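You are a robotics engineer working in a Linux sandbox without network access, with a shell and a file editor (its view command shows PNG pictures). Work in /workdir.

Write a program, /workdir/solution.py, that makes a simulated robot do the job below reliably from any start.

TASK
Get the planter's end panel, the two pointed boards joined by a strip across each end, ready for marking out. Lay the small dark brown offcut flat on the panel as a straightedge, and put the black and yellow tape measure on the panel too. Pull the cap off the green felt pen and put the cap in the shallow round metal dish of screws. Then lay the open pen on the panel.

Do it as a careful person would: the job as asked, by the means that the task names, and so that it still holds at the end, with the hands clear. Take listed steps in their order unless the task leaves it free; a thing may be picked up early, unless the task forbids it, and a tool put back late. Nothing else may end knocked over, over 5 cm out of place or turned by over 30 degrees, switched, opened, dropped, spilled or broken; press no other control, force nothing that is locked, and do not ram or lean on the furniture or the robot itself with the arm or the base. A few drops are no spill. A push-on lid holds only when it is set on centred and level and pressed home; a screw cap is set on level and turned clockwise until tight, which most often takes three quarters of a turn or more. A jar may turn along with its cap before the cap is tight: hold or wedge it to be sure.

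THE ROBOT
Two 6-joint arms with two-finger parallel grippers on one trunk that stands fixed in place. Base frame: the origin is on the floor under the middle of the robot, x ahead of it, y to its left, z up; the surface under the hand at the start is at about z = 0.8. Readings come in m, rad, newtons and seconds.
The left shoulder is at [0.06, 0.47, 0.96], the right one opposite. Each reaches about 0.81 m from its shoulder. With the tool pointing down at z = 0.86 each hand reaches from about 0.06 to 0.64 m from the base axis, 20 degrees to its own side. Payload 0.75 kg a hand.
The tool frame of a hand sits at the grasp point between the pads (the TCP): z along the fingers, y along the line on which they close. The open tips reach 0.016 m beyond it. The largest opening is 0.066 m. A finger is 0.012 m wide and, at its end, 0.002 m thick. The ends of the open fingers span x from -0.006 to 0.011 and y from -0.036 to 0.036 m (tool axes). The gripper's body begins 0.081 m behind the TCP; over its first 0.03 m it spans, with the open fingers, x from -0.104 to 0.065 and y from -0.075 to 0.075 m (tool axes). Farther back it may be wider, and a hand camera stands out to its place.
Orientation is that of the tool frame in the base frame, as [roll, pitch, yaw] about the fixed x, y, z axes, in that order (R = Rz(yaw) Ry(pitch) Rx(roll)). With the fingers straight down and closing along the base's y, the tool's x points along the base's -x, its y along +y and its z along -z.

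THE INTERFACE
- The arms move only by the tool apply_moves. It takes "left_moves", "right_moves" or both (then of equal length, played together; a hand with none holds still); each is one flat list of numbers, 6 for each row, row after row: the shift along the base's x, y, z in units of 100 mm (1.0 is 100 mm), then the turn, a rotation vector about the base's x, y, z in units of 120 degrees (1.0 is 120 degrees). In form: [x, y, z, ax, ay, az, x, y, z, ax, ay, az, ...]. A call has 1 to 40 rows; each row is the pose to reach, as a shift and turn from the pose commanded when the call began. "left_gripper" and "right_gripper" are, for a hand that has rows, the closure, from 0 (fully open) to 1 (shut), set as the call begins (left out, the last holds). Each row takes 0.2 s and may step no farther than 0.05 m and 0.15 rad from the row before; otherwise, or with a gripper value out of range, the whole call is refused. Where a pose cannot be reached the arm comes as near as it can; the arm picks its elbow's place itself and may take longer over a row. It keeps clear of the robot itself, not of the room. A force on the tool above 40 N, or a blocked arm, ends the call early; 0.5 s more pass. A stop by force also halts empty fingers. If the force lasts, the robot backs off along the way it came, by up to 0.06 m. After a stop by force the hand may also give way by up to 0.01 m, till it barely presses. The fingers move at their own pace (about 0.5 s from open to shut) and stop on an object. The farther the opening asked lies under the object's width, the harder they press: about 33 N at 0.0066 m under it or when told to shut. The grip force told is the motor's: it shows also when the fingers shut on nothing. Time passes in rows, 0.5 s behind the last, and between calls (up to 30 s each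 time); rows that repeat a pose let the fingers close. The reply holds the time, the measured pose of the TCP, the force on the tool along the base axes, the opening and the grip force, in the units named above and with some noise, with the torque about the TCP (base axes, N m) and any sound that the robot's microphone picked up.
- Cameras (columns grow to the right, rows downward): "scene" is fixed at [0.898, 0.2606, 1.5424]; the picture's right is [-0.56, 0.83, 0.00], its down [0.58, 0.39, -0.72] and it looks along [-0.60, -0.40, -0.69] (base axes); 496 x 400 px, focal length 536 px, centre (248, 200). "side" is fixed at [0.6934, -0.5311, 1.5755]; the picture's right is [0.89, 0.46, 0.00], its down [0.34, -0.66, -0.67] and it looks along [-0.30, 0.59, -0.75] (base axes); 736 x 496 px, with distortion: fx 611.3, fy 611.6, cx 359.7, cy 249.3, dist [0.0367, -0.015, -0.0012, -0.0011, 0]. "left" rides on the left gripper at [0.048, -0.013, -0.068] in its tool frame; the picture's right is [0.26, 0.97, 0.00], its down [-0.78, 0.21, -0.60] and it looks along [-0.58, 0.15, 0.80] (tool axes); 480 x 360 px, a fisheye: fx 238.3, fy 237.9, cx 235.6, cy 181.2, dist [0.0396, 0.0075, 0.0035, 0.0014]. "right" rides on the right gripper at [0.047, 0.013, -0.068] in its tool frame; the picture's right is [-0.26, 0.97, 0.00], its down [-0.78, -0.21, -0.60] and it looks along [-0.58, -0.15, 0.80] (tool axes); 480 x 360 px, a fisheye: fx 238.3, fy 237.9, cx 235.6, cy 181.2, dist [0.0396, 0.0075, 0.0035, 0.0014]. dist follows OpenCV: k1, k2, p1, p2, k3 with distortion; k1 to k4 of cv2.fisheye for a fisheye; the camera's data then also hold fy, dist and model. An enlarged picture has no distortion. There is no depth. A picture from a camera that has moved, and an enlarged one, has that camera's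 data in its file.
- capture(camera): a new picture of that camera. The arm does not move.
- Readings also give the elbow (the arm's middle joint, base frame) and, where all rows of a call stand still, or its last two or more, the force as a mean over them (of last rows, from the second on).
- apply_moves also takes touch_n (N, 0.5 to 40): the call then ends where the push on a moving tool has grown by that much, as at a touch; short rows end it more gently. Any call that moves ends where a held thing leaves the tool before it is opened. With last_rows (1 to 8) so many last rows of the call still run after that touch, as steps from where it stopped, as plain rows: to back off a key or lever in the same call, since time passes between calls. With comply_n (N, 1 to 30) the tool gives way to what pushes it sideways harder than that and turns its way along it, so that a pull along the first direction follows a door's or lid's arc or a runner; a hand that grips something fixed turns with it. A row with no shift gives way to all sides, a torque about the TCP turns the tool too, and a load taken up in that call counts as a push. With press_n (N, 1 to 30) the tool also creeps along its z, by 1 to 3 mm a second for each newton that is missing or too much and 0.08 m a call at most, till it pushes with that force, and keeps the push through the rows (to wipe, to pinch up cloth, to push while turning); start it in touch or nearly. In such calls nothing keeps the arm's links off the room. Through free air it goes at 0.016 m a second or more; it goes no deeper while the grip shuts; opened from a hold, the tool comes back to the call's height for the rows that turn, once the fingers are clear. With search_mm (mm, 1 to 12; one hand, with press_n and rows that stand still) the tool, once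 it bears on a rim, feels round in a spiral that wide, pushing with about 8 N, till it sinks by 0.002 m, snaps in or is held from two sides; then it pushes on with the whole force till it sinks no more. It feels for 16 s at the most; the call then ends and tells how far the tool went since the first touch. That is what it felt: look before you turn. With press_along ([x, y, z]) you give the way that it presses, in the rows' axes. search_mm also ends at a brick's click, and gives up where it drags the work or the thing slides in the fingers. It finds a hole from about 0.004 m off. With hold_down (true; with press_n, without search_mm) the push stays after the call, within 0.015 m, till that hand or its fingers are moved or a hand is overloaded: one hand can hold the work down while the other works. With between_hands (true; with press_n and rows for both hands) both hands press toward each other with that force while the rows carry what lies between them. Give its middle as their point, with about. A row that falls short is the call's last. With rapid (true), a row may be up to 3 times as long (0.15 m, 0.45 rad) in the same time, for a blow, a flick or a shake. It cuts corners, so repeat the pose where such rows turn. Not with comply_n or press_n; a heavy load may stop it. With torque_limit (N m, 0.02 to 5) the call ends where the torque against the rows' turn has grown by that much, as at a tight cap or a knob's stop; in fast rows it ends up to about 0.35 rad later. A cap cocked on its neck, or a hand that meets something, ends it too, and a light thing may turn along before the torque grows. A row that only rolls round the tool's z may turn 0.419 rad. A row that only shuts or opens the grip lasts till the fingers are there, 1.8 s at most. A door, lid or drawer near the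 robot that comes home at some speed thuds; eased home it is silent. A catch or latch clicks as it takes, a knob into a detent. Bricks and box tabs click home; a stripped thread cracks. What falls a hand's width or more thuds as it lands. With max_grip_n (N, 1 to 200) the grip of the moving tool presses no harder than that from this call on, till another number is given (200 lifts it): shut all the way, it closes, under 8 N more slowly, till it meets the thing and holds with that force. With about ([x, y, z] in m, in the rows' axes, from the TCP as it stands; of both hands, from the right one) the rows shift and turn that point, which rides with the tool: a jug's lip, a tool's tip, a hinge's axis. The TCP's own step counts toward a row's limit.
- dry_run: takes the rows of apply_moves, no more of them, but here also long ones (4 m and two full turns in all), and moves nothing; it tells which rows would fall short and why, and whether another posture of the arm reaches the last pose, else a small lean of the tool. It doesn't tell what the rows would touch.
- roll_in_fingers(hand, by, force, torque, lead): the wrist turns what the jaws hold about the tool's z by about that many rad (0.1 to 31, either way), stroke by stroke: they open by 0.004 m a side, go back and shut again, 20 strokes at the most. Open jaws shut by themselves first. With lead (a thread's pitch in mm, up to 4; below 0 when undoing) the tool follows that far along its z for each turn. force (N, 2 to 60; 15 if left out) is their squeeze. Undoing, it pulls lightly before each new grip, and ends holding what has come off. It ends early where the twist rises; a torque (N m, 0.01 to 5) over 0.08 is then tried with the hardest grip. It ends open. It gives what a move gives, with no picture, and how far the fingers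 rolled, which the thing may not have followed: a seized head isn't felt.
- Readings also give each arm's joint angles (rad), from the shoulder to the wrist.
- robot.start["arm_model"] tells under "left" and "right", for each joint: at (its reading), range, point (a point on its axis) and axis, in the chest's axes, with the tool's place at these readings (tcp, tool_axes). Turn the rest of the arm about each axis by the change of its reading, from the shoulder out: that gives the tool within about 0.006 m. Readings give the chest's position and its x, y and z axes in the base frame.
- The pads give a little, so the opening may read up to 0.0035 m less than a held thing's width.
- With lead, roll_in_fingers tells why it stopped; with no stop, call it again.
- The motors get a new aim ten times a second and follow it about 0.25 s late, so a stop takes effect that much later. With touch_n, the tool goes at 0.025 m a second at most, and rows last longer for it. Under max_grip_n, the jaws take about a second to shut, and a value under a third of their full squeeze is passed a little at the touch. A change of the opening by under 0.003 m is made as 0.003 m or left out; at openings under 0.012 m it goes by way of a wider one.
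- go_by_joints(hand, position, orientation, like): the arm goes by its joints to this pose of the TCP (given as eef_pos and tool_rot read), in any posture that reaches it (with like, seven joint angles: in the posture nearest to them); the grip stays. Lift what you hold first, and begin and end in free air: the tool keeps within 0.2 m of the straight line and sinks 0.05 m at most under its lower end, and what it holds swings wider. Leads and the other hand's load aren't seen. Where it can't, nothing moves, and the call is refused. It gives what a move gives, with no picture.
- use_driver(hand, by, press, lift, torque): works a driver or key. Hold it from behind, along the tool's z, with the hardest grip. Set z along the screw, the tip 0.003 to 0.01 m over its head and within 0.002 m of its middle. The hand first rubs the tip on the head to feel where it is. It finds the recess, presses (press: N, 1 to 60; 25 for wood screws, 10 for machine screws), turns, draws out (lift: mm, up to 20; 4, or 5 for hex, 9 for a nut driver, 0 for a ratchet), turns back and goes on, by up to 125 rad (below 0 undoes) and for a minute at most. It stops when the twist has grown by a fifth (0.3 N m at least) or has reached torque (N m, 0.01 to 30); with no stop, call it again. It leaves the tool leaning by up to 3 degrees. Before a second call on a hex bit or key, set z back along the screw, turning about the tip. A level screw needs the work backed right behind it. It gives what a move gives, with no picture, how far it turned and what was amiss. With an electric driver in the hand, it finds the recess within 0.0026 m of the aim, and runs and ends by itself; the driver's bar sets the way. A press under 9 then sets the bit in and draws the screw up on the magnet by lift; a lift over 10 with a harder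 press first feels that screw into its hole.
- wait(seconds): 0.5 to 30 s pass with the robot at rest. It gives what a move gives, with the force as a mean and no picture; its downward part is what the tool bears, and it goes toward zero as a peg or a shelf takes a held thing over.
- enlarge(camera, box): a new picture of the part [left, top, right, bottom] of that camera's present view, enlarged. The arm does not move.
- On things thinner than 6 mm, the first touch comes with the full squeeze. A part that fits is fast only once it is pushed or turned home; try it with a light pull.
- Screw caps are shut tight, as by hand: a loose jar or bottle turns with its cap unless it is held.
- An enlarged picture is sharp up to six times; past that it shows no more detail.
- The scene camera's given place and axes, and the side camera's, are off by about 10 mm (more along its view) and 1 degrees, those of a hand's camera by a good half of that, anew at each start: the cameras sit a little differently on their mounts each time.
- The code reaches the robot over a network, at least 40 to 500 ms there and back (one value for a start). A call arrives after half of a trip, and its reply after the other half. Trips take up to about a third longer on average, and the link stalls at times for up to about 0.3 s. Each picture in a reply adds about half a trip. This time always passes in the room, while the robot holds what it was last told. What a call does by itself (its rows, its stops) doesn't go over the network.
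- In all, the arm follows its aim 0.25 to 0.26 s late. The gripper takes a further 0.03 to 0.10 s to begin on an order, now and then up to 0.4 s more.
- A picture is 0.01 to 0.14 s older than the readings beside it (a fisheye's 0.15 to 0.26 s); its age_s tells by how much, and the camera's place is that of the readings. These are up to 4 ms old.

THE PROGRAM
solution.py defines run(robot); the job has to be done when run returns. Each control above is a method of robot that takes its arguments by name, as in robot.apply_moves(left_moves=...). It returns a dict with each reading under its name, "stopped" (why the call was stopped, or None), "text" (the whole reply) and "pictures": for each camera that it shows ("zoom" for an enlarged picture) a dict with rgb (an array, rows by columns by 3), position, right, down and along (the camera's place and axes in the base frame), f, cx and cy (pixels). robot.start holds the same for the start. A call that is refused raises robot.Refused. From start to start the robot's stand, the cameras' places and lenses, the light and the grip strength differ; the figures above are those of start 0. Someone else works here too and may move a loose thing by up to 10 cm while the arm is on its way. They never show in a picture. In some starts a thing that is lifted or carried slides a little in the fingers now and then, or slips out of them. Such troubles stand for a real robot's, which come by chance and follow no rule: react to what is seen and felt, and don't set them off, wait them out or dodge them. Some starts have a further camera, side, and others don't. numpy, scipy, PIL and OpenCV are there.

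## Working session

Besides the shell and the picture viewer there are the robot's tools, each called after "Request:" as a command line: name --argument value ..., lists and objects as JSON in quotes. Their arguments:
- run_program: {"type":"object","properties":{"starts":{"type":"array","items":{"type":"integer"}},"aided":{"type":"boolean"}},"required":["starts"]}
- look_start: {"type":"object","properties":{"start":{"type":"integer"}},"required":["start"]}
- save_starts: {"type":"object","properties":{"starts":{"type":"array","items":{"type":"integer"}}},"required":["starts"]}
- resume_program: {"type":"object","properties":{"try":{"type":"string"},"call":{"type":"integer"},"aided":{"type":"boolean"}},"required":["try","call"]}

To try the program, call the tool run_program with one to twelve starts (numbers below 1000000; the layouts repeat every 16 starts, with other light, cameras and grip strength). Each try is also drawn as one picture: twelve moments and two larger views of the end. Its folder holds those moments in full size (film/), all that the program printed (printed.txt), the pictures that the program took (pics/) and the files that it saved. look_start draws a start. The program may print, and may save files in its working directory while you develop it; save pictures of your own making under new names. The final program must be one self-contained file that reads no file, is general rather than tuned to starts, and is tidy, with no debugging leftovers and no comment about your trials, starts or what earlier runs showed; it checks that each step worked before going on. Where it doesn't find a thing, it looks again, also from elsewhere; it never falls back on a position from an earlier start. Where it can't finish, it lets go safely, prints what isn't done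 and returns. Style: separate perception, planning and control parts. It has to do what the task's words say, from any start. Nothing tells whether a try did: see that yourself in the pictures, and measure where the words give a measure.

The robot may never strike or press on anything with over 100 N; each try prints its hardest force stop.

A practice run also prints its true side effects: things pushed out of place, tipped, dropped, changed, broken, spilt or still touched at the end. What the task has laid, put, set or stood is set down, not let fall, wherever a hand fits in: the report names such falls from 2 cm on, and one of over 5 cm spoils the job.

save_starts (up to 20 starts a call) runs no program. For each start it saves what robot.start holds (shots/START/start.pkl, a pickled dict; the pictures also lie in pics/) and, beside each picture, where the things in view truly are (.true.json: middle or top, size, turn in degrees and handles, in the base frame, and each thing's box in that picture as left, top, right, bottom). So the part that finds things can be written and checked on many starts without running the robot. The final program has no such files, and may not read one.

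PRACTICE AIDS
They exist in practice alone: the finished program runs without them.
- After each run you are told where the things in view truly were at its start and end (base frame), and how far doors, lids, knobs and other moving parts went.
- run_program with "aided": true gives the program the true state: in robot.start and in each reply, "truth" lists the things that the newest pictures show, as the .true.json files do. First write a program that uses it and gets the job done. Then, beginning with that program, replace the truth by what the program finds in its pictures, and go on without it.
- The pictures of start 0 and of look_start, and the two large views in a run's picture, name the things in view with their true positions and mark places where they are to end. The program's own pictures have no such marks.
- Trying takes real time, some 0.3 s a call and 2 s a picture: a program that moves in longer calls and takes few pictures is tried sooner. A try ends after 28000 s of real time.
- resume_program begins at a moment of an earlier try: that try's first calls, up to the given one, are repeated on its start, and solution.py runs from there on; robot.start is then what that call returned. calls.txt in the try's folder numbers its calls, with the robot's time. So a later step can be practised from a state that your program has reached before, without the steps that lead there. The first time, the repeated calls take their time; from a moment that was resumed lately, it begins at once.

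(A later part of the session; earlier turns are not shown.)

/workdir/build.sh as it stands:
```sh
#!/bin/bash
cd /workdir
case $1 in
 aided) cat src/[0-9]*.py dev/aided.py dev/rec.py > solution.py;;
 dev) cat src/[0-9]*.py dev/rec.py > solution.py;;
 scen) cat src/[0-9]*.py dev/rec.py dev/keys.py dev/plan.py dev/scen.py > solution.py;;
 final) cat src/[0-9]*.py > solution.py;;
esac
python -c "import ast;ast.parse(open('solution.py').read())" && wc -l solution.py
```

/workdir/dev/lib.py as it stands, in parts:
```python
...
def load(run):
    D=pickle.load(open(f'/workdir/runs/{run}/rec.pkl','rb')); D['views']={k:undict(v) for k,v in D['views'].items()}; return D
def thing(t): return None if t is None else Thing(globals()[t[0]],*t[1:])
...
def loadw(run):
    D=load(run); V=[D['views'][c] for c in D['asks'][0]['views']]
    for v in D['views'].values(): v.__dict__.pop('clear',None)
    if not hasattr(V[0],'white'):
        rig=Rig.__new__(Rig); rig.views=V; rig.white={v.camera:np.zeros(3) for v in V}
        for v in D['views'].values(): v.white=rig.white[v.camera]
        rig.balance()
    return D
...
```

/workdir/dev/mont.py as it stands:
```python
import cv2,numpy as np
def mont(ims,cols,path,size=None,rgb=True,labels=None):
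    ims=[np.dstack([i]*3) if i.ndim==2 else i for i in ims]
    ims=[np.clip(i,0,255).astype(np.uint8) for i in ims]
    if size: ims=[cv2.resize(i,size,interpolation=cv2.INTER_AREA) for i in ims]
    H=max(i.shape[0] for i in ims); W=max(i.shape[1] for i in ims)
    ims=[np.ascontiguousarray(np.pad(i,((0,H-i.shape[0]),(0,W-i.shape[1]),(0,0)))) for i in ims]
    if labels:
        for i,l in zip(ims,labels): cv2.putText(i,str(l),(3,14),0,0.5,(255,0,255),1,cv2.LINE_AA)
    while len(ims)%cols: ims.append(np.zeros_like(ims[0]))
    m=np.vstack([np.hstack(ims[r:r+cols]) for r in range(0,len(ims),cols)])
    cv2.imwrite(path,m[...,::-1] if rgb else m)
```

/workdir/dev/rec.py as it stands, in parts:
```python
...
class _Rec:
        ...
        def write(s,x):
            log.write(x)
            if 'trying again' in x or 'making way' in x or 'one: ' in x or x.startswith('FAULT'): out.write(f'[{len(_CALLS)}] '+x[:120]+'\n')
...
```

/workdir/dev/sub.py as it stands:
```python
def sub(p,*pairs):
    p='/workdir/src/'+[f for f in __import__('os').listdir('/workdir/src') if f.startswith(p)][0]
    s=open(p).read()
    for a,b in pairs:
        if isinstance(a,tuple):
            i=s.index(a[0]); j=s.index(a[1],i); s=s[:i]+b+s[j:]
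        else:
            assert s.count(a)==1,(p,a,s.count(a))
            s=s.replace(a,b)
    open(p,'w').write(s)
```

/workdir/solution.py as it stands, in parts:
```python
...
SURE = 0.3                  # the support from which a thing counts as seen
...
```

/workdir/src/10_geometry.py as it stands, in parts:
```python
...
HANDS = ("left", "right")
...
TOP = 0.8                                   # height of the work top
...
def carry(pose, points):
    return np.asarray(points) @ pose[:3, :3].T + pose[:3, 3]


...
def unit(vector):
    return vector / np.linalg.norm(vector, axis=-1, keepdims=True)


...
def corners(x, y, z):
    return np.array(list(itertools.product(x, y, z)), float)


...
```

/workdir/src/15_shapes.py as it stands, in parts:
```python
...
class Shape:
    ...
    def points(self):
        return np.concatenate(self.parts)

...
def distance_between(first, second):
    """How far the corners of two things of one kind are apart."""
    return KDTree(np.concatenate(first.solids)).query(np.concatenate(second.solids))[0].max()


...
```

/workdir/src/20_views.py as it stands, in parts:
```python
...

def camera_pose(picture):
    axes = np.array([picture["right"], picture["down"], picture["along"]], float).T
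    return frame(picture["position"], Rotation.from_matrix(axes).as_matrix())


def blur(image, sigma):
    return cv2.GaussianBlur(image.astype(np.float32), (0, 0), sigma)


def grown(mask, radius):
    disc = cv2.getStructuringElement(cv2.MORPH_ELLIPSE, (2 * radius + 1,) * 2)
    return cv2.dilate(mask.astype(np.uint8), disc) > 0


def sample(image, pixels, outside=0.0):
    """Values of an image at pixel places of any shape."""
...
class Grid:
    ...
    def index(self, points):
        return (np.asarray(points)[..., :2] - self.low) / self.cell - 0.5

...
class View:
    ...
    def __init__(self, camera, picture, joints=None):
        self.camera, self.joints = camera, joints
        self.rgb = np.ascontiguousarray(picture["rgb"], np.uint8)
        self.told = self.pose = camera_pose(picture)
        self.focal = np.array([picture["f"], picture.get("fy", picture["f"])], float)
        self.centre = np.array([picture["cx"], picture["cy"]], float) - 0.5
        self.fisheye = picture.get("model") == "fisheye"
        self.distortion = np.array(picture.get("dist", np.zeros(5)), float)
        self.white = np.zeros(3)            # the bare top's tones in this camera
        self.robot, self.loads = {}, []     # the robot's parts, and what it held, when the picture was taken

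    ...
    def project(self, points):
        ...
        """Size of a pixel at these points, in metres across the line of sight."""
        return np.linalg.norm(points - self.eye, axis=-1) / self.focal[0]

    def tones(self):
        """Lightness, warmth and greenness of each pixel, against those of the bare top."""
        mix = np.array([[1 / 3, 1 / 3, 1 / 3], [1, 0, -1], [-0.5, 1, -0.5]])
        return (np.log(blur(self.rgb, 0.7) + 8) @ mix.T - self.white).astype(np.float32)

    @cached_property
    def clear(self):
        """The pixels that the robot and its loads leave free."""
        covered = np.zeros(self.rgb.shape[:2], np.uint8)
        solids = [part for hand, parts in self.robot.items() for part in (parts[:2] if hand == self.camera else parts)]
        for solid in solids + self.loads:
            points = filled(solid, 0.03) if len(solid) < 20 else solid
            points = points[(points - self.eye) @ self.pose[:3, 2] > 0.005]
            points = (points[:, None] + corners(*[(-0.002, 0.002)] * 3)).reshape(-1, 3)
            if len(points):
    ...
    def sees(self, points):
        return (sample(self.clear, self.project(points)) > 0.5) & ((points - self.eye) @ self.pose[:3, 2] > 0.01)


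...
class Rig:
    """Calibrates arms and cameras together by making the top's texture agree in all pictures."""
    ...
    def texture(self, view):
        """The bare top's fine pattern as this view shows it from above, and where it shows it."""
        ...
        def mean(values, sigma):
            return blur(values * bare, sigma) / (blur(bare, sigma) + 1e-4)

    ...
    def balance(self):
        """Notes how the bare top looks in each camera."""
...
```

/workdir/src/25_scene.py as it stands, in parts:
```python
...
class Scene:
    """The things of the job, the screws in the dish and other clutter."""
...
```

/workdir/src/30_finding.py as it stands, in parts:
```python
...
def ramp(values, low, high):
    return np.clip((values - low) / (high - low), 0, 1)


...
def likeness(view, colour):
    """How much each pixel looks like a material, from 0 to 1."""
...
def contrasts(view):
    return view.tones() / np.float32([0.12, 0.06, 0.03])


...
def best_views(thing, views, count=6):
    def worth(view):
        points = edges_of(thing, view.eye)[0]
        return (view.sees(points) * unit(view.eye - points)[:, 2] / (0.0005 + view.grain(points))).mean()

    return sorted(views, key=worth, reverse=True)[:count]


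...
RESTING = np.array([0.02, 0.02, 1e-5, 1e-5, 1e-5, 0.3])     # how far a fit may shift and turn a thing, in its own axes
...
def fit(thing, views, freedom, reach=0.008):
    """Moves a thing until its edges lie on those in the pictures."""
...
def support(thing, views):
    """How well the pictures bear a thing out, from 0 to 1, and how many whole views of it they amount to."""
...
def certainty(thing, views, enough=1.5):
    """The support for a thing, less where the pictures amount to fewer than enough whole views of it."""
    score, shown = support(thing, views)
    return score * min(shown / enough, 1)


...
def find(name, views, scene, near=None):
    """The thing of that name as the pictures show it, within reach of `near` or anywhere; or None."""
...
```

View /tmp/m.png

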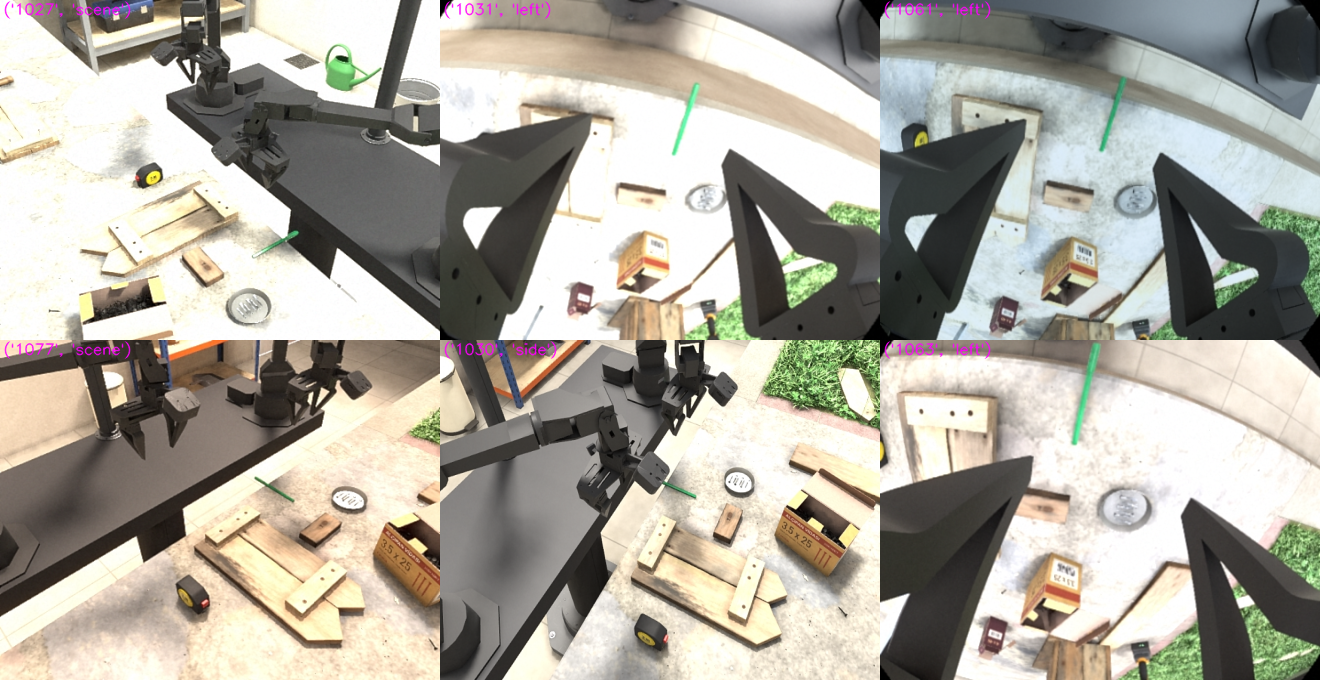

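```bash
cd /workdir/dev && cat > j3.py <<'EOF'
# how the tint of the bare top is estimated under extra gain
from lib import *
np.set_printoptions(precision=3)
rig=Rig.__new__(Rig)
for run in ['026_start44','021_start9','024_start3','026_start43','024_start1','020_start37']:
    D=loadw(run); V=[D['views'][c] for c in D['asks'][0]['views']]
    for cam in ('scene','side','left','right'):
        out=[]
        for gain in (1,1.25,1.5,1.8):
            px=[]
            for v in V:
                if v.camera!=cam: continue
                w=copy.copy(v); w.rgb=np.clip(v.rgb*gain,0,255).astype(np.uint8)
                bare=rig.texture(w)[1]
                px.append(sample(blur(w.rgb,.7),w.project(rig.GRID.points(TOP)[bare])))
            if not px: break
            px=np.concatenate(px); L=np.log(px+8); ok=px.max(1)<245
            warm=L[:,0]-L[:,2]; gr=L[:,1]-L[:,[0,2]].mean(1)
            out.append('g%.2f ok%.2f all %.3f/%.3f un %.3f/%.3f'%(gain,ok.mean(),np.median(warm),np.median(gr),np.median(warm[ok]),np.median(gr[ok])))
        print(run[4:],cam[:2],' | '.join(out))
EOF
python j3.py
```

```text
start44 sc g1.00 ok1.00 all 0.157/0.046 un 0.157/0.046 | g1.25 ok0.16 all 0.109/0.043 un 0.145/0.040 | g1.50 ok0.04 all 0.000/0.000 un 0.105/0.031 | g1.80 ok0.02 all 0.000/0.000 un 0.106/0.031
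start44 si g1.00 ok1.00 all 0.219/0.043 un 0.219/0.043 | g1.25 ok0.59 all 0.219/0.044 un 0.232/0.044 | g1.50 ok0.05 all 0.089/0.038 un 0.172/0.028 | g1.80 ok0.01 all 0.000/0.000 un 0.166/0.026
start44 le g1.00 ok0.73 all 0.222/0.032 un 0.221/0.029 | g1.25 ok0.05 all 0.091/0.039 un 0.179/0.025 | g1.50 ok0.01 all 0.000/0.000 un 0.161/0.022 | g1.80 ok0.00 all 0.000/0.000 un 0.149/0.023
start44 ri g1.00 ok0.01 all 0.061/0.029 un 0.184/0.013 | g1.25 ok0.00 all 0.000/0.000 un 0.121/0.020 | g1.50 ok0.00 all 0.000/0.000 un 0.098/0.013 | g1.80 ok0.00 all 0.000/0.000 un 0.152/0.023
start9 sc g1.00 ok0.37 all 0.100/0.018 un 0.126/0.014 | g1.25 ok0.07 all 0.000/0.000 un 0.055/0.002 | g1.50 ok0.04 all 0.000/0.000 un 0.046/0.000 | g1.80 ok0.01 all 0.000/0.000 un 0.058/0.001
start9 si g1.00 ok0.10 all 0.070/0.014 un 0.104/-0.007 | g1.25 ok0.02 all 0.000/0.000 un 0.091/-0.010 | g1.50 ok0.01 all 0.000/0.000 un 0.086/-0.009 | g1.80 ok0.00 all 0.000/0.000 un 0.071/0.000
start9 le g1.00 ok0.69 all 0.094/0.033 un 0.105/0.034 | g1.25 ok0.15 all 0.000/0.000 un 0.118/0.033 | g1.50 ok0.07 all 0.000/0.000 un 0.114/0.031 | g1.80 ok0.04 all 0.000/0.000 un 0.116/0.032
start9 ri g1.00 ok0.73 all 0.099/0.023 un 0.099/0.021 | g1.25 ok0.15 all 0.002/0.001 un 0.050/0.009 | g1.50 ok0.07 all 0.000/0.000 un 0.048/0.008 | g1.80 ok0.04 all 0.000/0.000 un 0.062/0.007
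start3 sc g1.00 ok0.80 all 0.141/0.031 un 0.139/0.030 | g1.25 ok0.09 all 0.025/0.011 un 0.085/0.025 | g1.50 ok0.03 all 0.000/0.000 un 0.070/0.020 | g1.80 ok0.01 all 0.000/0.000 un 0.085/0.020
start3 si g1.00 ok1.00 all 0.120/0.047 un 0.120/0.047 | g1.25 ok0.15 all 0.081/0.039 un 0.138/0.049 | g1.50 ok0.01 all 0.000/0.000 un 0.047/0.034 | g1.80 ok0.01 all 0.000/0.000 un 0.050/0.032
start3 le g1.00 ok0.32 all 0.086/0.026 un 0.135/0.031 | g1.25 ok0.10 all 0.000/0.000 un 0.129/0.031 | g1.50 ok0.04 all 0.000/0.000 un 0.125/0.030 | g1.80 ok0.02 all 0.000/0.000 un 0.124/0.031
start3 ri g1.00 ok0.90 all 0.094/0.036 un 0.092/0.036 | g1.25 ok0.23 all 0.020/0.020 un 0.067/0.032 | g1.50 ok0.08 all 0.000/0.000 un 0.031/0.027 | g1.80 ok0.04 all 0.000/0.000 un 0.037/0.027
start43 sc g1.00 ok0.95 all 0.140/0.028 un 0.141/0.027 | g1.25 ok0.53 all 0.114/0.027 un 0.133/0.026 | g1.50 ok0.10 all 0.019/0.008 un 0.097/0.024 | g1.80 ok0.04 all 0.000/0.000 un 0.058/0.018
start43 si g1.00 ok1.00 all 0.182/0.031 un 0.182/0.031 | g1.25 ok0.70 all 0.181/0.032 un 0.180/0.031 | g1.50 ok0.15 all 0.095/0.034 un 0.165/0.033 | g1.80 ok0.07 all 0.000/0.000 un 0.076/0.016
start43 le g1.00 ok0.99 all 0.199/0.029 un 0.199/0.029 | g1.25 ok0.82 all 0.197/0.029 un 0.196/0.027 | g1.50 ok0.27 all 0.139/0.036 un 0.200/0.030 | g1.80 ok0.05 all 0.000/0.000 un 0.152/0.028
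start43 ri g1.00 ok0.96 all 0.186/0.034 un 0.185/0.034 | g1.25 ok0.46 all 0.164/0.038 un 0.173/0.031 | g1.50 ok0.11 all 0.038/0.016 un 0.105/0.024 | g1.80 ok0.04 all 0.000/0.000 un 0.091/0.020
start1 sc g1.00 ok1.00 all 0.261/0.019 un 0.261/0.019 | g1.25 ok0.61 all 0.256/0.020 un 0.257/0.017 | g1.50 ok0.01 all 0.129/0.053 un 0.154/0.017 | g1.80 ok0.00 all 0.002/0.001 un 0.101/0.004
start1 si g1.00 ok1.00 all 0.280/0.016 un 0.280/0.016 | g1.25 ok0.84 all 0.284/0.016 un 0.281/0.015 | g1.50 ok0.20 all 0.229/0.034 un 0.252/0.014 | g1.80 ok0.00 all 0.035/0.017 un 0.071/0.021
start1 le g1.00 ok1.00 all 0.208/0.025 un 0.208/0.025 | g1.25 ok0.72 all 0.208/0.026 un 0.208/0.024 | g1.50 ok0.17 all 0.119/0.034 un 0.205/0.026 | g1.80 ok0.03 all 0.000/0.000 un 0.138/0.020
start1 ri g1.00 ok0.99 all 0.270/0.034 un 0.270/0.034 | g1.25 ok0.69 all 0.265/0.035 un 0.260/0.030 | g1.50 ok0.12 all 0.167/0.049 un 0.203/0.025 | g1.80 ok0.00 all 0.004/0.002 un 0.175/0.023
start37 sc g1.00 ok0.96 all 0.025/0.008 un 0.024/0.008 | g1.25 ok0.28 all 0.007/0.004 un 0.030/0.009 | g1.50 ok0.05 all 0.000/0.000 un 0.005/0.004 | g1.80 ok0.03 all 0.000/0.000 un -0.035/-0.001
start37 si g1.00 ok0.97 all 0.049/0.021 un 0.049/0.021 | g1.25 ok0.30 all 0.023/0.013 un 0.052/0.022 | g1.50 ok0.07 all 0.000/0.000 un 0.013/0.014 | g1.80 ok0.05 all 0.000/0.000 un 0.018/0.014
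start37 le g1.00 ok1.00 all -0.023/0.028 un -0.023/0.028 | g1.25 ok0.73 all -0.020/0.028 un -0.023/0.029 | g1.50 ok0.20 all 0.000/0.001 un -0.014/0.031 | g1.80 ok0.08 all 0.000/0.000 un -0.014/0.028
start37 ri g1.00 ok1.00 all 0.049/0.022 un 0.049/0.022 | g1.25 ok0.68 all 0.045/0.021 un 0.044/0.020 | g1.50 ok0.21 all 0.000/0.002 un 0.021/0.016 | g1.80 ok0.07 all 0.000/0.000 un -0.011/0.012
```

```bash
cd /workdir/dev && cp -r ../src /tmp/src_v1 && python - <<'EOF'
from sub import sub
import glob
print(glob.glob('/workdir/src/*'))
EOF
grep -n "def tones\|def balance\|def ramp\|maxsize" ../src/*.py
cat > j4.py <<'EOF'
# replay finds/confirms under synthetic overexposure
import sys,os
from lib import *
import collections
mode=sys.argv[1]; target=float(sys.argv[2]); runs=sys.argv[3:]
S=collections.defaultdict(list)
for run in runs:
    D=load(run); V=[D['views'][c] for c in D['asks'][0]['views']]
    cams={v.camera:v.white[0] if abs(v.white[1])<1 else v.white.mean() for v in V}
    hit=[c for c in cams if mode=='all' or mode=='hands' and c in HANDS or mode=='fixed' and c not in HANDS]
    rig=Rig.__new__(Rig); rig.views=V; rig.white={c:np.zeros(3) for c in cams}
    for v in D['views'].values():
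        v.__dict__.pop('clear',None); v.white=rig.white[v.camera]
        if v.camera in hit and cams[v.camera]<5.5: v.rgb=np.clip(v.rgb*np.exp(target-cams[v.camera]),0,255).astype(np.uint8)
    rig.balance(); likeness.cache_clear(); contrasts.cache_clear()
    for i,a in enumerate(D['asks']):
        vs=[D['views'][c] for c in a['views']]
        if a['fn'] not in('find','confirm','confirm_held'): continue
        old=thing(a['out'])
        if old is None: continue
        if a['fn']=='find':
            sc=Scene(); sc.things={k:thing(t) for k,t in a['things'].items()}
            out=find(a['args'][0],vs,sc,*a['args'][1:]); key=('find',a['args'][0]); s=out.clarity if out else 0
        elif a['fn']=='confirm':
            k=thing(a['args'][0]); vs=[v for v in vs if unit(v.eye-k.middle)[2]>.4 or a['args'][1]]
            out=fit(k,vs,RESTING); s,shown=support(out,vs); key=('conf',a['args'][0][0])
            if shown<.7 and not a['args'][1]: continue
        else: continue
        d=1000*distance_between(old,out) if out else 99
        S[key].append((s,d,run[4:],i))
for k,v in sorted(S.items()):
    s=np.array([x[0] for x in v]); d=np.array([x[1] for x in v])
    print('%-22s n=%3d score %s  d %s  worst %s %s'%(' '.join(k),len(s),np.percentile(s,[0,10,50]).round(2).tolist(),np.percentile(d,[50,90,100]).round(1).tolist(),min(v)[2:],max(v,key=lambda x:x[1])[2:]))
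EOF
R="026_start43 026_start45 026_start46 020_start37 020_start31 020_start33"
(python j4.py none 0 $R > /tmp/o_none.txt &  python j4.py all 5.68 $R > /tmp/o_all.txt; wait); cat /tmp/o_none.txt; echo; cat /tmp/o_all.txt
```

```text
['/workdir/src/60_motion.py', '/workdir/src/30_finding.py', '/workdir/src/10_geometry.py', '/workdir/src/15_shapes.py', '/workdir/src/20_views.py', '/workdir/src/40_planning.py', '/workdir/src/70_job.py', '/workdir/src/25_scene.py']
../src/15_shapes.py:145:@lru_cache(maxsize=None)
../src/20_views.py:89:    def tones(self):
../src/20_views.py:258:    def balance(self):
../src/30_finding.py:5:def ramp(values, low, high):
../src/30_finding.py:9:@lru_cache(maxsize=40)
../src/30_finding.py:27:@lru_cache(maxsize=40)
conf BARREL            n= 14 score [0.81, 0.82, 0.86]  d [0.0, 0.0, 0.0]  worst ('start33', 102) ('start43', 88)
conf CAP               n= 21 score [0.57, 0.74, 0.79]  d [0.0, 0.0, 0.0]  worst ('start31', 90) ('start43', 73)
conf CARTON            n= 28 score [0.49, 0.56, 0.61]  d [0.0, 0.0, 0.0]  worst ('start43', 70) ('start43', 10)
conf DISH              n= 60 score [0.35, 0.42, 0.56]  d [0.0, 0.0, 0.0]  worst ('start31', 93) ('start43', 9)
conf OFFCUT            n= 75 score [0.51, 0.68, 0.79]  d [0.0, 0.0, 0.0]  worst ('start33', 18) ('start43', 11)
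conf PANEL             n= 71 score [0.53, 0.57, 0.64]  d [0.0, 0.0, 0.0]  worst ('start46', 84) ('start43', 16)
conf PEN               n= 32 score [0.7, 0.76, 0.83]  d [0.0, 0.0, 0.0]  worst ('start45', 67) ('start43', 20)
conf TAPE_STANDING     n= 45 score [0.46, 0.58, 0.68]  d [0.0, 0.0, 0.0]  worst ('start43', 19) ('start43', 19)
find cap               n=  6 score [0.79, 0.79, 0.81]  d [0.0, 0.0, 0.0]  worst ('start31', 70) ('start43', 67)
find dish              n=  6 score [0.44, 0.5, 0.57]  d [0.0, 0.0, 0.0]  worst ('start31', 1) ('start43', 1)
find offcut            n= 21 score [0.3, 0.62, 0.81]  d [0.0, 0.0, 0.0]  worst ('start46', 53) ('start43', 4)
find open pen          n=  6 score [0.81, 0.82, 0.86]  d [0.0, 0.0, 0.0]  worst ('start33', 95) ('start43', 81)
find panel             n=  6 score [0.62, 0.64, 0.7]  d [0.0, 0.0, 0.0]  worst ('start46', 0) ('start43', 0)
find pen               n=  6 score [0.72, 0.78, 0.85]  d [0.0, 0.0, 0.0]  worst ('start43', 6) ('start43', 6)
find screw box         n=  6 score [0.52, 0.55, 0.61]  d [0.0, 0.0, 0.0]  worst ('start46', 3) ('start43', 3)
find tape              n= 16 score [0.46, 0.56, 0.69]  d [0.0, 0.0, 0.0]  worst ('start33', 32) ('start43', 5)

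conf BARREL            n= 14 score [0.48, 0.55, 0.77]  d [0.2, 0.4, 0.5]  worst ('start43', 95) ('start46', 104)
conf CAP               n= 21 score [0.36, 0.68, 0.81]  d [0.2, 0.4, 1.9]  worst ('start31', 90) ('start31', 90)
conf CARTON            n= 28 score [0.39, 0.46, 0.55]  d [0.5, 1.4, 3.4]  worst ('start31', 73) ('start31', 23)
conf DISH              n= 60 score [0.04, 0.32, 0.5]  d [0.1, 0.3, 0.9]  worst ('start46', 58) ('start46', 9)
conf OFFCUT            n= 75 score [0.04, 0.18, 0.36]  d [0.1, 0.3, 10.7]  worst ('start37', 109) ('start33', 65)
conf PANEL             n= 70 score [0.19, 0.3, 0.43]  d [0.3, 0.7, 1.4]  worst ('start46', 16) ('start46', 48)
conf PEN               n= 32 score [0.56, 0.61, 0.8]  d [0.2, 0.5, 0.5]  worst ('start46', 20) ('start33', 34)
conf TAPE_STANDING     n= 45 score [0.12, 0.17, 0.46]  d [1.3, 3.8, 8.7]  worst ('start46', 88) ('start46', 19)
find cap               n=  6 score [0.69, 0.75, 0.84]  d [0.2, 0.3, 0.3]  worst ('start37', 84) ('start33', 81)
find dish              n=  6 score [0.44, 0.45, 0.52]  d [0.1, 0.2, 0.2]  worst ('start31', 1) ('start33', 1)
find offcut            n= 21 score [0.0, 0.0, 0.49]  d [0.1, 99.0, 99.0]  worst ('start37', 4) ('start43', 4)
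find open pen          n=  6 score [0.71, 0.72, 0.79]  d [0.2, 0.2, 0.3]  worst ('start43', 81) ('start31', 84)
find panel             n=  6 score [0.0, 0.17, 0.41]  d [0.4, 49.8, 99.0]  worst ('start37', 0) ('start37', 0)
find pen               n=  6 score [0.6, 0.7, 0.81]  d [0.5, 0.7, 0.7]  worst ('start43', 6) ('start46', 6)
find screw box         n=  6 score [0.47, 0.48, 0.53]  d [0.5, 0.7, 0.8]  worst ('start43', 3) ('start43', 3)
find tape              n= 16 score [0.0, 0.0, 0.43]  d [1.7, 99.0, 99.0]  worst ('start31', 5) ('start43', 41)
```

```bash
cd /workdir/dev && python - <<'EOF'
from sub import sub
sub('30',('''def ramp(values, low, high):
    return np.clip((values - low) / (high - low), 0, 1)


''',''),('''@lru_cache(maxsize=40)
def likeness''','''@lru_cache(maxsize=16)
def likeness'''),('''@lru_cache(maxsize=40)
def contrasts''','''@lru_cache(maxsize=16)
def contrasts'''))
sub('20',('''def grown(mask''','''def ramp(values, low, high):
    return np.clip((values - low) / (high - low), 0, 1)


def grown(mask'''),
("# the bare top's tones in this camera","# logarithm of the bare top's colour in this camera"),
(('''    def tones(self):''','''    @cached_property
    def clear'''),'''    def tones(self):
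        """Lightness, warmth and greenness of each pixel, against those of the bare top.
        A channel that is overexposed counts as at least as strong as the others."""
        colours = blur(self.rgb, 0.7)
        logs = np.log(colours + 8) - self.white.astype(np.float32)
        logs += ramp(colours, OVEREXPOSED - 5, OVEREXPOSED + 5) * (logs.max(axis=-1, keepdims=True) - logs)
        return logs @ np.float32([[1 / 3, 1 / 3, 1 / 3], [1, 0, -1], [-0.5, 1, -0.5]]).T

'''),
('''def camera_pose(picture):''','''OVEREXPOSED = 245


def camera_pose(picture):'''))
s=open('/workdir/src/20_views.py').read()
i=s.index('    def balance(self):')
tail=s[i:]; end=len(tail.rstrip('\n'))
s=s[:i]+'''    def balance(self):
        """Notes the bare top's colour in each camera, its tint from the parts that are not overexposed."""
        for camera, white in self.white.items():
            seen = [sample(blur(view.rgb, 0.7), view.project(self.GRID.points(TOP))[self.texture(view)[1]])
                    for view in self.views if view.camera == camera and self.texture(view)[1].any()]
            if seen:
                colours = np.concatenate(seen)
                logs, peaks = np.log(colours + 8), colours.max(axis=1)
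                tint = np.median((logs - logs[:, 2:])[peaks <= max(OVEREXPOSED, np.percentile(peaks, 1))], axis=0)
                white[:] = tint + np.median((logs - tint).max(axis=1))'''+tail[end:]
open('/workdir/src/20_views.py','w').write(s)
EOF
R="026_start43 026_start45 026_start46 020_start37 020_start31 020_start33"
(python j4.py none 0 $R > /tmp/n_none.txt &  python j4.py all 5.68 $R > /tmp/n_all.txt; wait); cat /tmp/n_none.txt; echo; cat /tmp/n_all.txt
```

```text
conf BARREL            n= 14 score [0.81, 0.82, 0.86]  d [0.0, 0.0, 0.0]  worst ('start33', 102) ('start31', 98)
conf CAP               n= 21 score [0.57, 0.74, 0.79]  d [0.0, 0.0, 0.0]  worst ('start31', 90) ('start46', 96)
conf CARTON            n= 28 score [0.49, 0.56, 0.61]  d [0.0, 0.0, 0.2]  worst ('start43', 70) ('start46', 72)
conf DISH              n= 60 score [0.35, 0.42, 0.56]  d [0.0, 0.0, 0.1]  worst ('start31', 93) ('start45', 45)
conf OFFCUT            n= 75 score [0.51, 0.68, 0.79]  d [0.0, 0.0, 0.1]  worst ('start33', 18) ('start33', 99)
conf PANEL             n= 71 score [0.53, 0.57, 0.64]  d [0.0, 0.1, 0.5]  worst ('start46', 84) ('start46', 8)
conf PEN               n= 32 score [0.71, 0.76, 0.83]  d [0.0, 0.0, 0.0]  worst ('start45', 67) ('start46', 26)
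conf TAPE_STANDING     n= 45 score [0.46, 0.58, 0.69]  d [0.0, 0.1, 0.1]  worst ('start43', 19) ('start46', 31)
find cap               n=  6 score [0.79, 0.79, 0.8]  d [0.0, 0.0, 0.0]  worst ('start31', 70) ('start45', 89)
find dish              n=  6 score [0.44, 0.5, 0.58]  d [0.0, 0.0, 0.0]  worst ('start31', 1) ('start45', 1)
find offcut            n= 21 score [0.32, 0.62, 0.81]  d [0.0, 0.0, 0.0]  worst ('start46', 53) ('start45', 43)
find open pen          n=  6 score [0.81, 0.82, 0.86]  d [0.0, 0.0, 0.0]  worst ('start33', 95) ('start45', 103)
find panel             n=  6 score [0.64, 0.65, 0.7]  d [0.0, 0.0, 0.1]  worst ('start46', 0) ('start46', 0)
find pen               n=  6 score [0.72, 0.78, 0.85]  d [0.0, 0.0, 0.0]  worst ('start43', 6) ('start31', 6)
find screw box         n=  6 score [0.52, 0.55, 0.61]  d [0.0, 0.0, 0.1]  worst ('start46', 3) ('start46', 3)
find tape              n= 16 score [0.46, 0.57, 0.69]  d [0.0, 0.1, 0.1]  worst ('start33', 32) ('start45', 40)

conf BARREL            n= 14 score [0.54, 0.64, 0.79]  d [0.1, 0.3, 0.4]  worst ('start43', 95) ('start43', 102)
conf CAP               n= 21 score [0.38, 0.72, 0.79]  d [0.1, 0.2, 1.9]  worst ('start31', 90) ('start31', 90)
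conf CARTON            n= 28 score [0.37, 0.44, 0.51]  d [0.4, 1.4, 3.3]  worst ('start31', 73) ('start31', 23)
conf DISH              n= 60 score [0.14, 0.36, 0.53]  d [0.1, 0.3, 1.0]  worst ('start46', 9) ('start46', 9)
conf OFFCUT            n= 75 score [0.03, 0.23, 0.46]  d [0.1, 0.2, 10.7]  worst ('start46', 33) ('start33', 65)
conf PANEL             n= 71 score [0.16, 0.24, 0.36]  d [0.3, 1.1, 2.2]  worst ('start46', 16) ('start43', 82)
conf PEN               n= 32 score [0.6, 0.62, 0.8]  d [0.1, 0.2, 0.4]  worst ('start43', 51) ('start45', 61)
conf TAPE_STANDING     n= 45 score [0.35, 0.45, 0.62]  d [0.5, 1.5, 2.8]  worst ('start46', 102) ('start46', 31)
find cap               n=  6 score [0.76, 0.77, 0.81]  d [0.0, 0.1, 0.1]  worst ('start37', 84) ('start33', 81)
find dish              n=  6 score [0.43, 0.5, 0.57]  d [0.1, 0.1, 0.2]  worst ('start31', 1) ('start46', 1)
find offcut            n= 21 score [0.0, 0.0, 0.58]  d [0.1, 99.0, 99.0]  worst ('start33', 4) ('start46', 4)
find open pen          n=  6 score [0.73, 0.74, 0.8]  d [0.1, 0.2, 0.3]  worst ('start43', 81) ('start31', 84)
find panel             n=  6 score [0.0, 0.0, 0.0]  d [99.0, 99.0, 99.0]  worst ('start31', 0) ('start43', 0)
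find pen               n=  6 score [0.62, 0.71, 0.82]  d [0.2, 0.2, 0.3]  worst ('start43', 6) ('start31', 6)
find screw box         n=  6 score [0.36, 0.39, 0.5]  d [0.4, 0.5, 0.5]  worst ('start46', 3) ('start33', 3)
find tape              n= 16 score [0.39, 0.43, 0.63]  d [0.5, 1.3, 1.7]  worst ('start31', 5) ('start31', 39)
```

```bash
cd /workdir/dev && cat > j5.py <<'EOF'
from lib import *
np.set_printoptions(precision=3)
for run in ['026_start46','020_start33','020_start37','026_start44','021_start9']:
  for target in (0,5.68):
    D=load(run); V=[D['views'][c] for c in D['asks'][0]['views']]
    cams={v.camera:v.white[0] for v in V}
    rig=Rig.__new__(Rig); rig.views=V; rig.white={c:np.zeros(3) for c in cams}
    for v in D['views'].values():
        v.__dict__.pop('clear',None); v.white=rig.white[v.camera]
        if target and cams[v.camera]<5.5: v.rgb=np.clip(v.rgb*np.exp(target-cams[v.camera]),0,255).astype(np.uint8)
    rig.balance()
    off=thing(D['asks'][4]['out']); pan=thing(D['asks'][0]['out'])
    P=carry(off.pose,corners(np.linspace(-.045,.045,20),np.linspace(-.02,.02,10),(.0105,)))
    Q=carry(pan.pose,corners(np.linspace(-.13,.05,20),np.linspace(-.08,.08,10),(.019,)))
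    out=[]
    for c in cams:
        r=[]
        for X in (P,Q):
            T=[sample(blur(v.tones(),1.2),v.project(X[v.sees(X)])) for v in V if v.camera==c and v.sees(X).any()]
            if not T: r.append('-'); continue
            T=np.concatenate(T)
            m=np.median(np.c_[T[:,:2],T[:,2]-.1*T[:,1]],axis=0); r.append('%.2f %.2f %.3f'%tuple(m))
        out.append(c[:2]+' '+' / '.join(r))
    print(run[4:],target,' | '.join(out))
EOF
python j5.py
```

```text
start46 0 sc -0.22 0.26 -0.034 / 0.01 0.15 0.004 | si - / - | le -0.30 0.27 -0.030 / -0.13 0.16 0.002 | ri -0.28 0.25 -0.035 / -0.02 0.15 0.002
start46 5.68 sc -0.20 0.21 0.051 / -0.06 0.01 0.001 | si - / - | le -0.27 0.27 0.008 / -0.13 0.12 0.009 | ri -0.23 0.26 0.019 / -0.06 0.03 0.001
start33 0 sc -0.29 0.25 -0.031 / -0.02 0.17 -0.005 | si -0.31 0.26 -0.033 / -0.03 0.17 -0.008 | le -0.32 0.26 -0.030 / -0.05 0.17 -0.004 | ri -0.21 0.25 -0.032 / 0.03 0.17 -0.008
start33 5.68 sc -0.24 0.25 -0.004 / -0.05 0.03 0.002 | si -0.25 0.28 -0.006 / -0.07 0.05 0.006 | le -0.27 0.29 -0.005 / -0.08 0.08 0.005 | ri -0.19 0.21 0.045 / -0.04 0.01 0.000
start37 0 sc -0.23 0.25 -0.034 / 0.05 0.16 -0.006 | si -0.23 0.25 -0.031 / 0.04 0.17 -0.007 | le -0.28 0.26 -0.032 / -0.01 0.17 -0.007 | ri -0.26 0.24 -0.034 / 0.02 0.19 -0.011
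start37 5.68 sc -0.15 0.20 -0.013 / -0.00 0.00 0.000 | si -0.15 0.23 -0.005 / -0.00 0.00 0.000 | le -0.19 0.24 -0.030 / -0.00 0.00 0.000 | ri -0.16 0.27 -0.017 / -0.00 0.00 0.000
start44 0 sc -0.25 0.26 -0.037 / -0.00 0.11 0.015 | si -0.25 0.27 -0.035 / -0.01 0.11 0.016 | le -0.43 0.29 -0.033 / -0.01 0.12 0.017 | ri -0.21 0.20 0.035 / -0.05 0.01 0.000
start44 5.68 sc -0.22 0.23 0.017 / -0.04 0.00 0.000 | si -0.24 0.21 0.031 / -0.05 0.00 0.000 | le -0.39 0.33 -0.024 / -0.07 0.00 0.000 | ri -0.21 0.20 0.035 / -0.05 0.01 0.000
start9 0 sc -0.26 0.25 -0.036 / -0.02 0.08 0.020 | si -0.25 0.30 -0.020 / -0.03 0.11 0.025 | le -0.41 0.27 -0.033 / -0.05 0.11 0.017 | ri -0.29 0.26 -0.036 / -0.04 0.11 0.015
start9 5.68 sc -0.26 0.25 -0.036 / -0.02 0.08 0.020 | si -0.25 0.30 -0.020 / -0.03 0.11 0.025 | le -0.36 0.25 -0.026 / -0.06 0.00 0.000 | ri -0.21 0.27 -0.017 / -0.03 0.01 0.000
```

```bash
cd /workdir/dev && python - <<'EOF'
from sub import sub
sub('30',('''    light, warm, green = np.moveaxis(view.tones(), -1, 0)
    if colour == "green":''','''    light, warm, green = np.moveaxis(view.tones(), -1, 0)
    glare = ramp(blur(view.rgb.max(axis=-1), 1.2), OVEREXPOSED - 20, OVEREXPOSED)     # where faint tints are lost
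    if colour == "green":'''),
('''        return ramp(warm, 0.03, 0.11)
''','''        return np.maximum(ramp(warm, 0.03, 0.11), 0.7 * glare)
'''),
('''        return ramp(warm, 0.08, 0.2) * ramp(light, 0.1, -0.15) * ramp(blur(green - 0.1 * warm, 1.2), -0.008, -0.028)
''','''        reddish = np.maximum(ramp(blur(green - 0.1 * warm, 1.2), -0.008, -0.028), glare)
        return ramp(warm, 0.08, 0.2) * ramp(light, 0.1, -0.15) * reddish
'''))
EOF
R="026_start43 026_start45 026_start46 020_start37 020_start31 020_start33"
(python j4.py none 0 $R 026_start44 021_start9 > /tmp/n_none.txt &  (python j4.py all 5.68 $R > /tmp/n_all.txt;  python j4.py all 5.58 $R > /tmp/n_all2.txt); wait); for f in none all all2; do grep -i "offcut\|panel\|tape\|dish" /tmp/n_$f.txt; echo; done
```

```text
conf DISH              n= 74 score [0.35, 0.44, 0.56]  d [0.0, 0.0, 0.1]  worst ('start31', 93) ('start45', 45)
conf OFFCUT            n= 96 score [0.51, 0.69, 0.79]  d [0.0, 0.0, 0.1]  worst ('start33', 18) ('start44', 27)
conf PANEL             n= 92 score [0.4, 0.53, 0.63]  d [0.0, 0.1, 0.5]  worst ('start9', 65) ('start46', 8)
conf TAPE_STANDING     n= 59 score [0.43, 0.48, 0.66]  d [0.1, 0.5, 1.0]  worst ('start9', 85) ('start9', 99)
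find dish              n=  8 score [0.44, 0.52, 0.6]  d [0.0, 0.0, 0.0]  worst ('start31', 1) ('start45', 1)
find offcut            n= 25 score [0.32, 0.62, 0.81]  d [0.0, 0.0, 0.1]  worst ('start46', 53) ('start44', 21)
find panel             n=  8 score [0.47, 0.5, 0.68]  d [0.0, 0.1, 0.1]  worst ('start44', 0) ('start44', 0)
find tape              n= 21 score [0.43, 0.49, 0.67]  d [0.0, 0.4, 1.1]  worst ('start9', 77) ('start44', 5)

conf DISH              n= 60 score [0.14, 0.36, 0.53]  d [0.1, 0.3, 1.0]  worst ('start46', 9) ('start46', 9)
conf OFFCUT            n= 75 score [0.52, 0.66, 0.78]  d [0.1, 0.2, 10.7]  worst ('start33', 18) ('start33', 65)
conf PANEL             n= 71 score [0.32, 0.47, 0.53]  d [0.3, 1.1, 2.2]  worst ('start46', 16) ('start43', 82)
conf TAPE_STANDING     n= 45 score [0.35, 0.45, 0.62]  d [0.5, 1.5, 2.8]  worst ('start46', 102) ('start46', 31)
find dish              n=  6 score [0.43, 0.5, 0.57]  d [0.1, 0.1, 0.2]  worst ('start31', 1) ('start46', 1)
find offcut            n= 21 score [0.36, 0.6, 0.77]  d [0.1, 0.2, 1.4]  worst ('start46', 53) ('start46', 53)
find panel             n=  6 score [0.44, 0.46, 0.48]  d [0.3, 0.5, 0.5]  worst ('start37', 0) ('start43', 0)
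find tape              n= 16 score [0.39, 0.43, 0.63]  d [0.5, 1.3, 1.7]  worst ('start31', 5) ('start31', 39)

conf DISH              n= 60 score [0.2, 0.39, 0.55]  d [0.1, 0.2, 0.9]  worst ('start46', 9) ('start46', 9)
conf OFFCUT            n= 75 score [0.52, 0.63, 0.8]  d [0.0, 0.1, 0.3]  worst ('start33', 18) ('start43', 33)
conf PANEL             n= 71 score [0.34, 0.49, 0.57]  d [0.2, 0.8, 1.6]  worst ('start46', 16) ('start43', 82)
conf TAPE_STANDING     n= 45 score [0.36, 0.54, 0.65]  d [0.3, 1.3, 2.8]  worst ('start46', 102) ('start46', 31)
find dish              n=  6 score [0.44, 0.5, 0.58]  d [0.1, 0.2, 0.2]  worst ('start31', 1) ('start33', 1)
find offcut            n= 21 score [0.0, 0.56, 0.81]  d [0.0, 0.1, 99.0]  worst ('start46', 53) ('start46', 53)
find panel             n=  6 score [0.54, 0.54, 0.55]  d [0.2, 0.3, 0.3]  worst ('start37', 0) ('start43', 0)
find tape              n= 16 score [0.48, 0.51, 0.65]  d [0.2, 0.7, 1.3]  worst ('start33', 32) ('start46', 41)
```

```bash
cd /workdir/dev && cat > j6.py <<'EOF'
from lib import *
import collections
S=collections.defaultdict(list)
for run in ['026_start43','026_start45','026_start46','020_start37','020_start31','020_start33','020_start34','020_start36','021_start41','021_start42','020_start28']:
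    D=load(run); V=[D['views'][c] for c in D['asks'][0]['views']]
    rig=Rig.__new__(Rig); rig.views=V; rig.white={v.camera:np.zeros(3) for v in V}
    for v in D['views'].values(): v.__dict__.pop('clear',None); v.white=rig.white[v.camera]
    rig.balance()
    F=[a for a in D['asks'] if a['fn']=='find' and a['out'] is not None]
    for name in ('offcut','tape','pen','cap','open pen'):
        mine=[a for a in F if a['args'][0]==name]
        first,last=thing(mine[0]['out']),thing(mine[-1]['out'])
        tests=[]
        if name!='pen': tests.append(('before',last,V))
        if name in('offcut','tape','pen'):
            late=[D['views'][c] for c in sorted(D['views'])[-14:]]; tests.append(('after',first,late))
        for k,t,vs in tests:
            vs=best_views(t,vs,4); f=fit(t,vs,RESTING); S[name,k].append(certainty(f,vs))
for k,v in S.items(): print(k,np.sort(v)[::-1][:5].round(2).tolist())
EOF
python j6.py
```

```text
('offcut', 'before') [0.02, 0.02, 0.02, 0.01, 0.01]
('offcut', 'after') [0.0, 0.0, 0.0, 0.0, 0.0]
('tape', 'before') [0.0, 0.0, 0.0, 0.0, 0.0]
('tape', 'after') [0.0, 0.0, 0.0, 0.0, 0.0]
('pen', 'after') [0.0, 0.0, 0.0, 0.0, 0.0]
('cap', 'before') [0.0, 0.0, 0.0, 0.0, 0.0]
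('open pen', 'before') [0.0, 0.0, 0.0, 0.0, 0.0]
```

```bash
cd /workdir/dev && python - <<'EOF'
from sub import sub
sub('30',('''SURE = 0.3                  # the support from which a thing counts as seen
''','''SURE = 0.3                  # the support from which a thing counts as seen
FAINT = 0.17                # the same for a thing that is just where it was expected
MOVED = 0.007               # a thing that is seen farther off than this is no longer where it was
'''),
('''    score, thing = max(found, key=lambda option: option[0], default=(0, None))
    if score < SURE:
        return None
''','''    score, thing = max(found, key=lambda option: option[0], default=(0, None))
    if score < FAINT:
        return None
    if score < SURE and (name not in scene.things or distance_between(scene.things[name], thing) > MOVED):
        return None
'''),
('np.clip(0.7 * known.clarity, SURE, 0.45)','np.clip(0.7 * known.clarity, FAINT, 0.45)'))
sub('70',('''MOVED = 0.007               # a thing that is seen farther off than this is searched for anew
''',''),('near=None, sure=SURE):','near=None, sure=FAINT):'))
EOF
cd .. && grep -n "Thing(self.shape, pose @" -B2 -A2 src/15_shapes.py; ./build.sh dev && cat >> solution.py <<'EOF'
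MOST_FAILURES=4
import resource as _res
_run2=run
def run(robot):
    _run2(robot); print('peak MB',_res.getrusage(_res.RUSAGE_SELF).ru_maxrss//1024)
EOF
```

```text
81-
82-    def moved(self, pose):
83:        return Thing(self.shape, pose @ self.pose)
84-
85-    def hides(self, points, eye):
1915 solution.py
```

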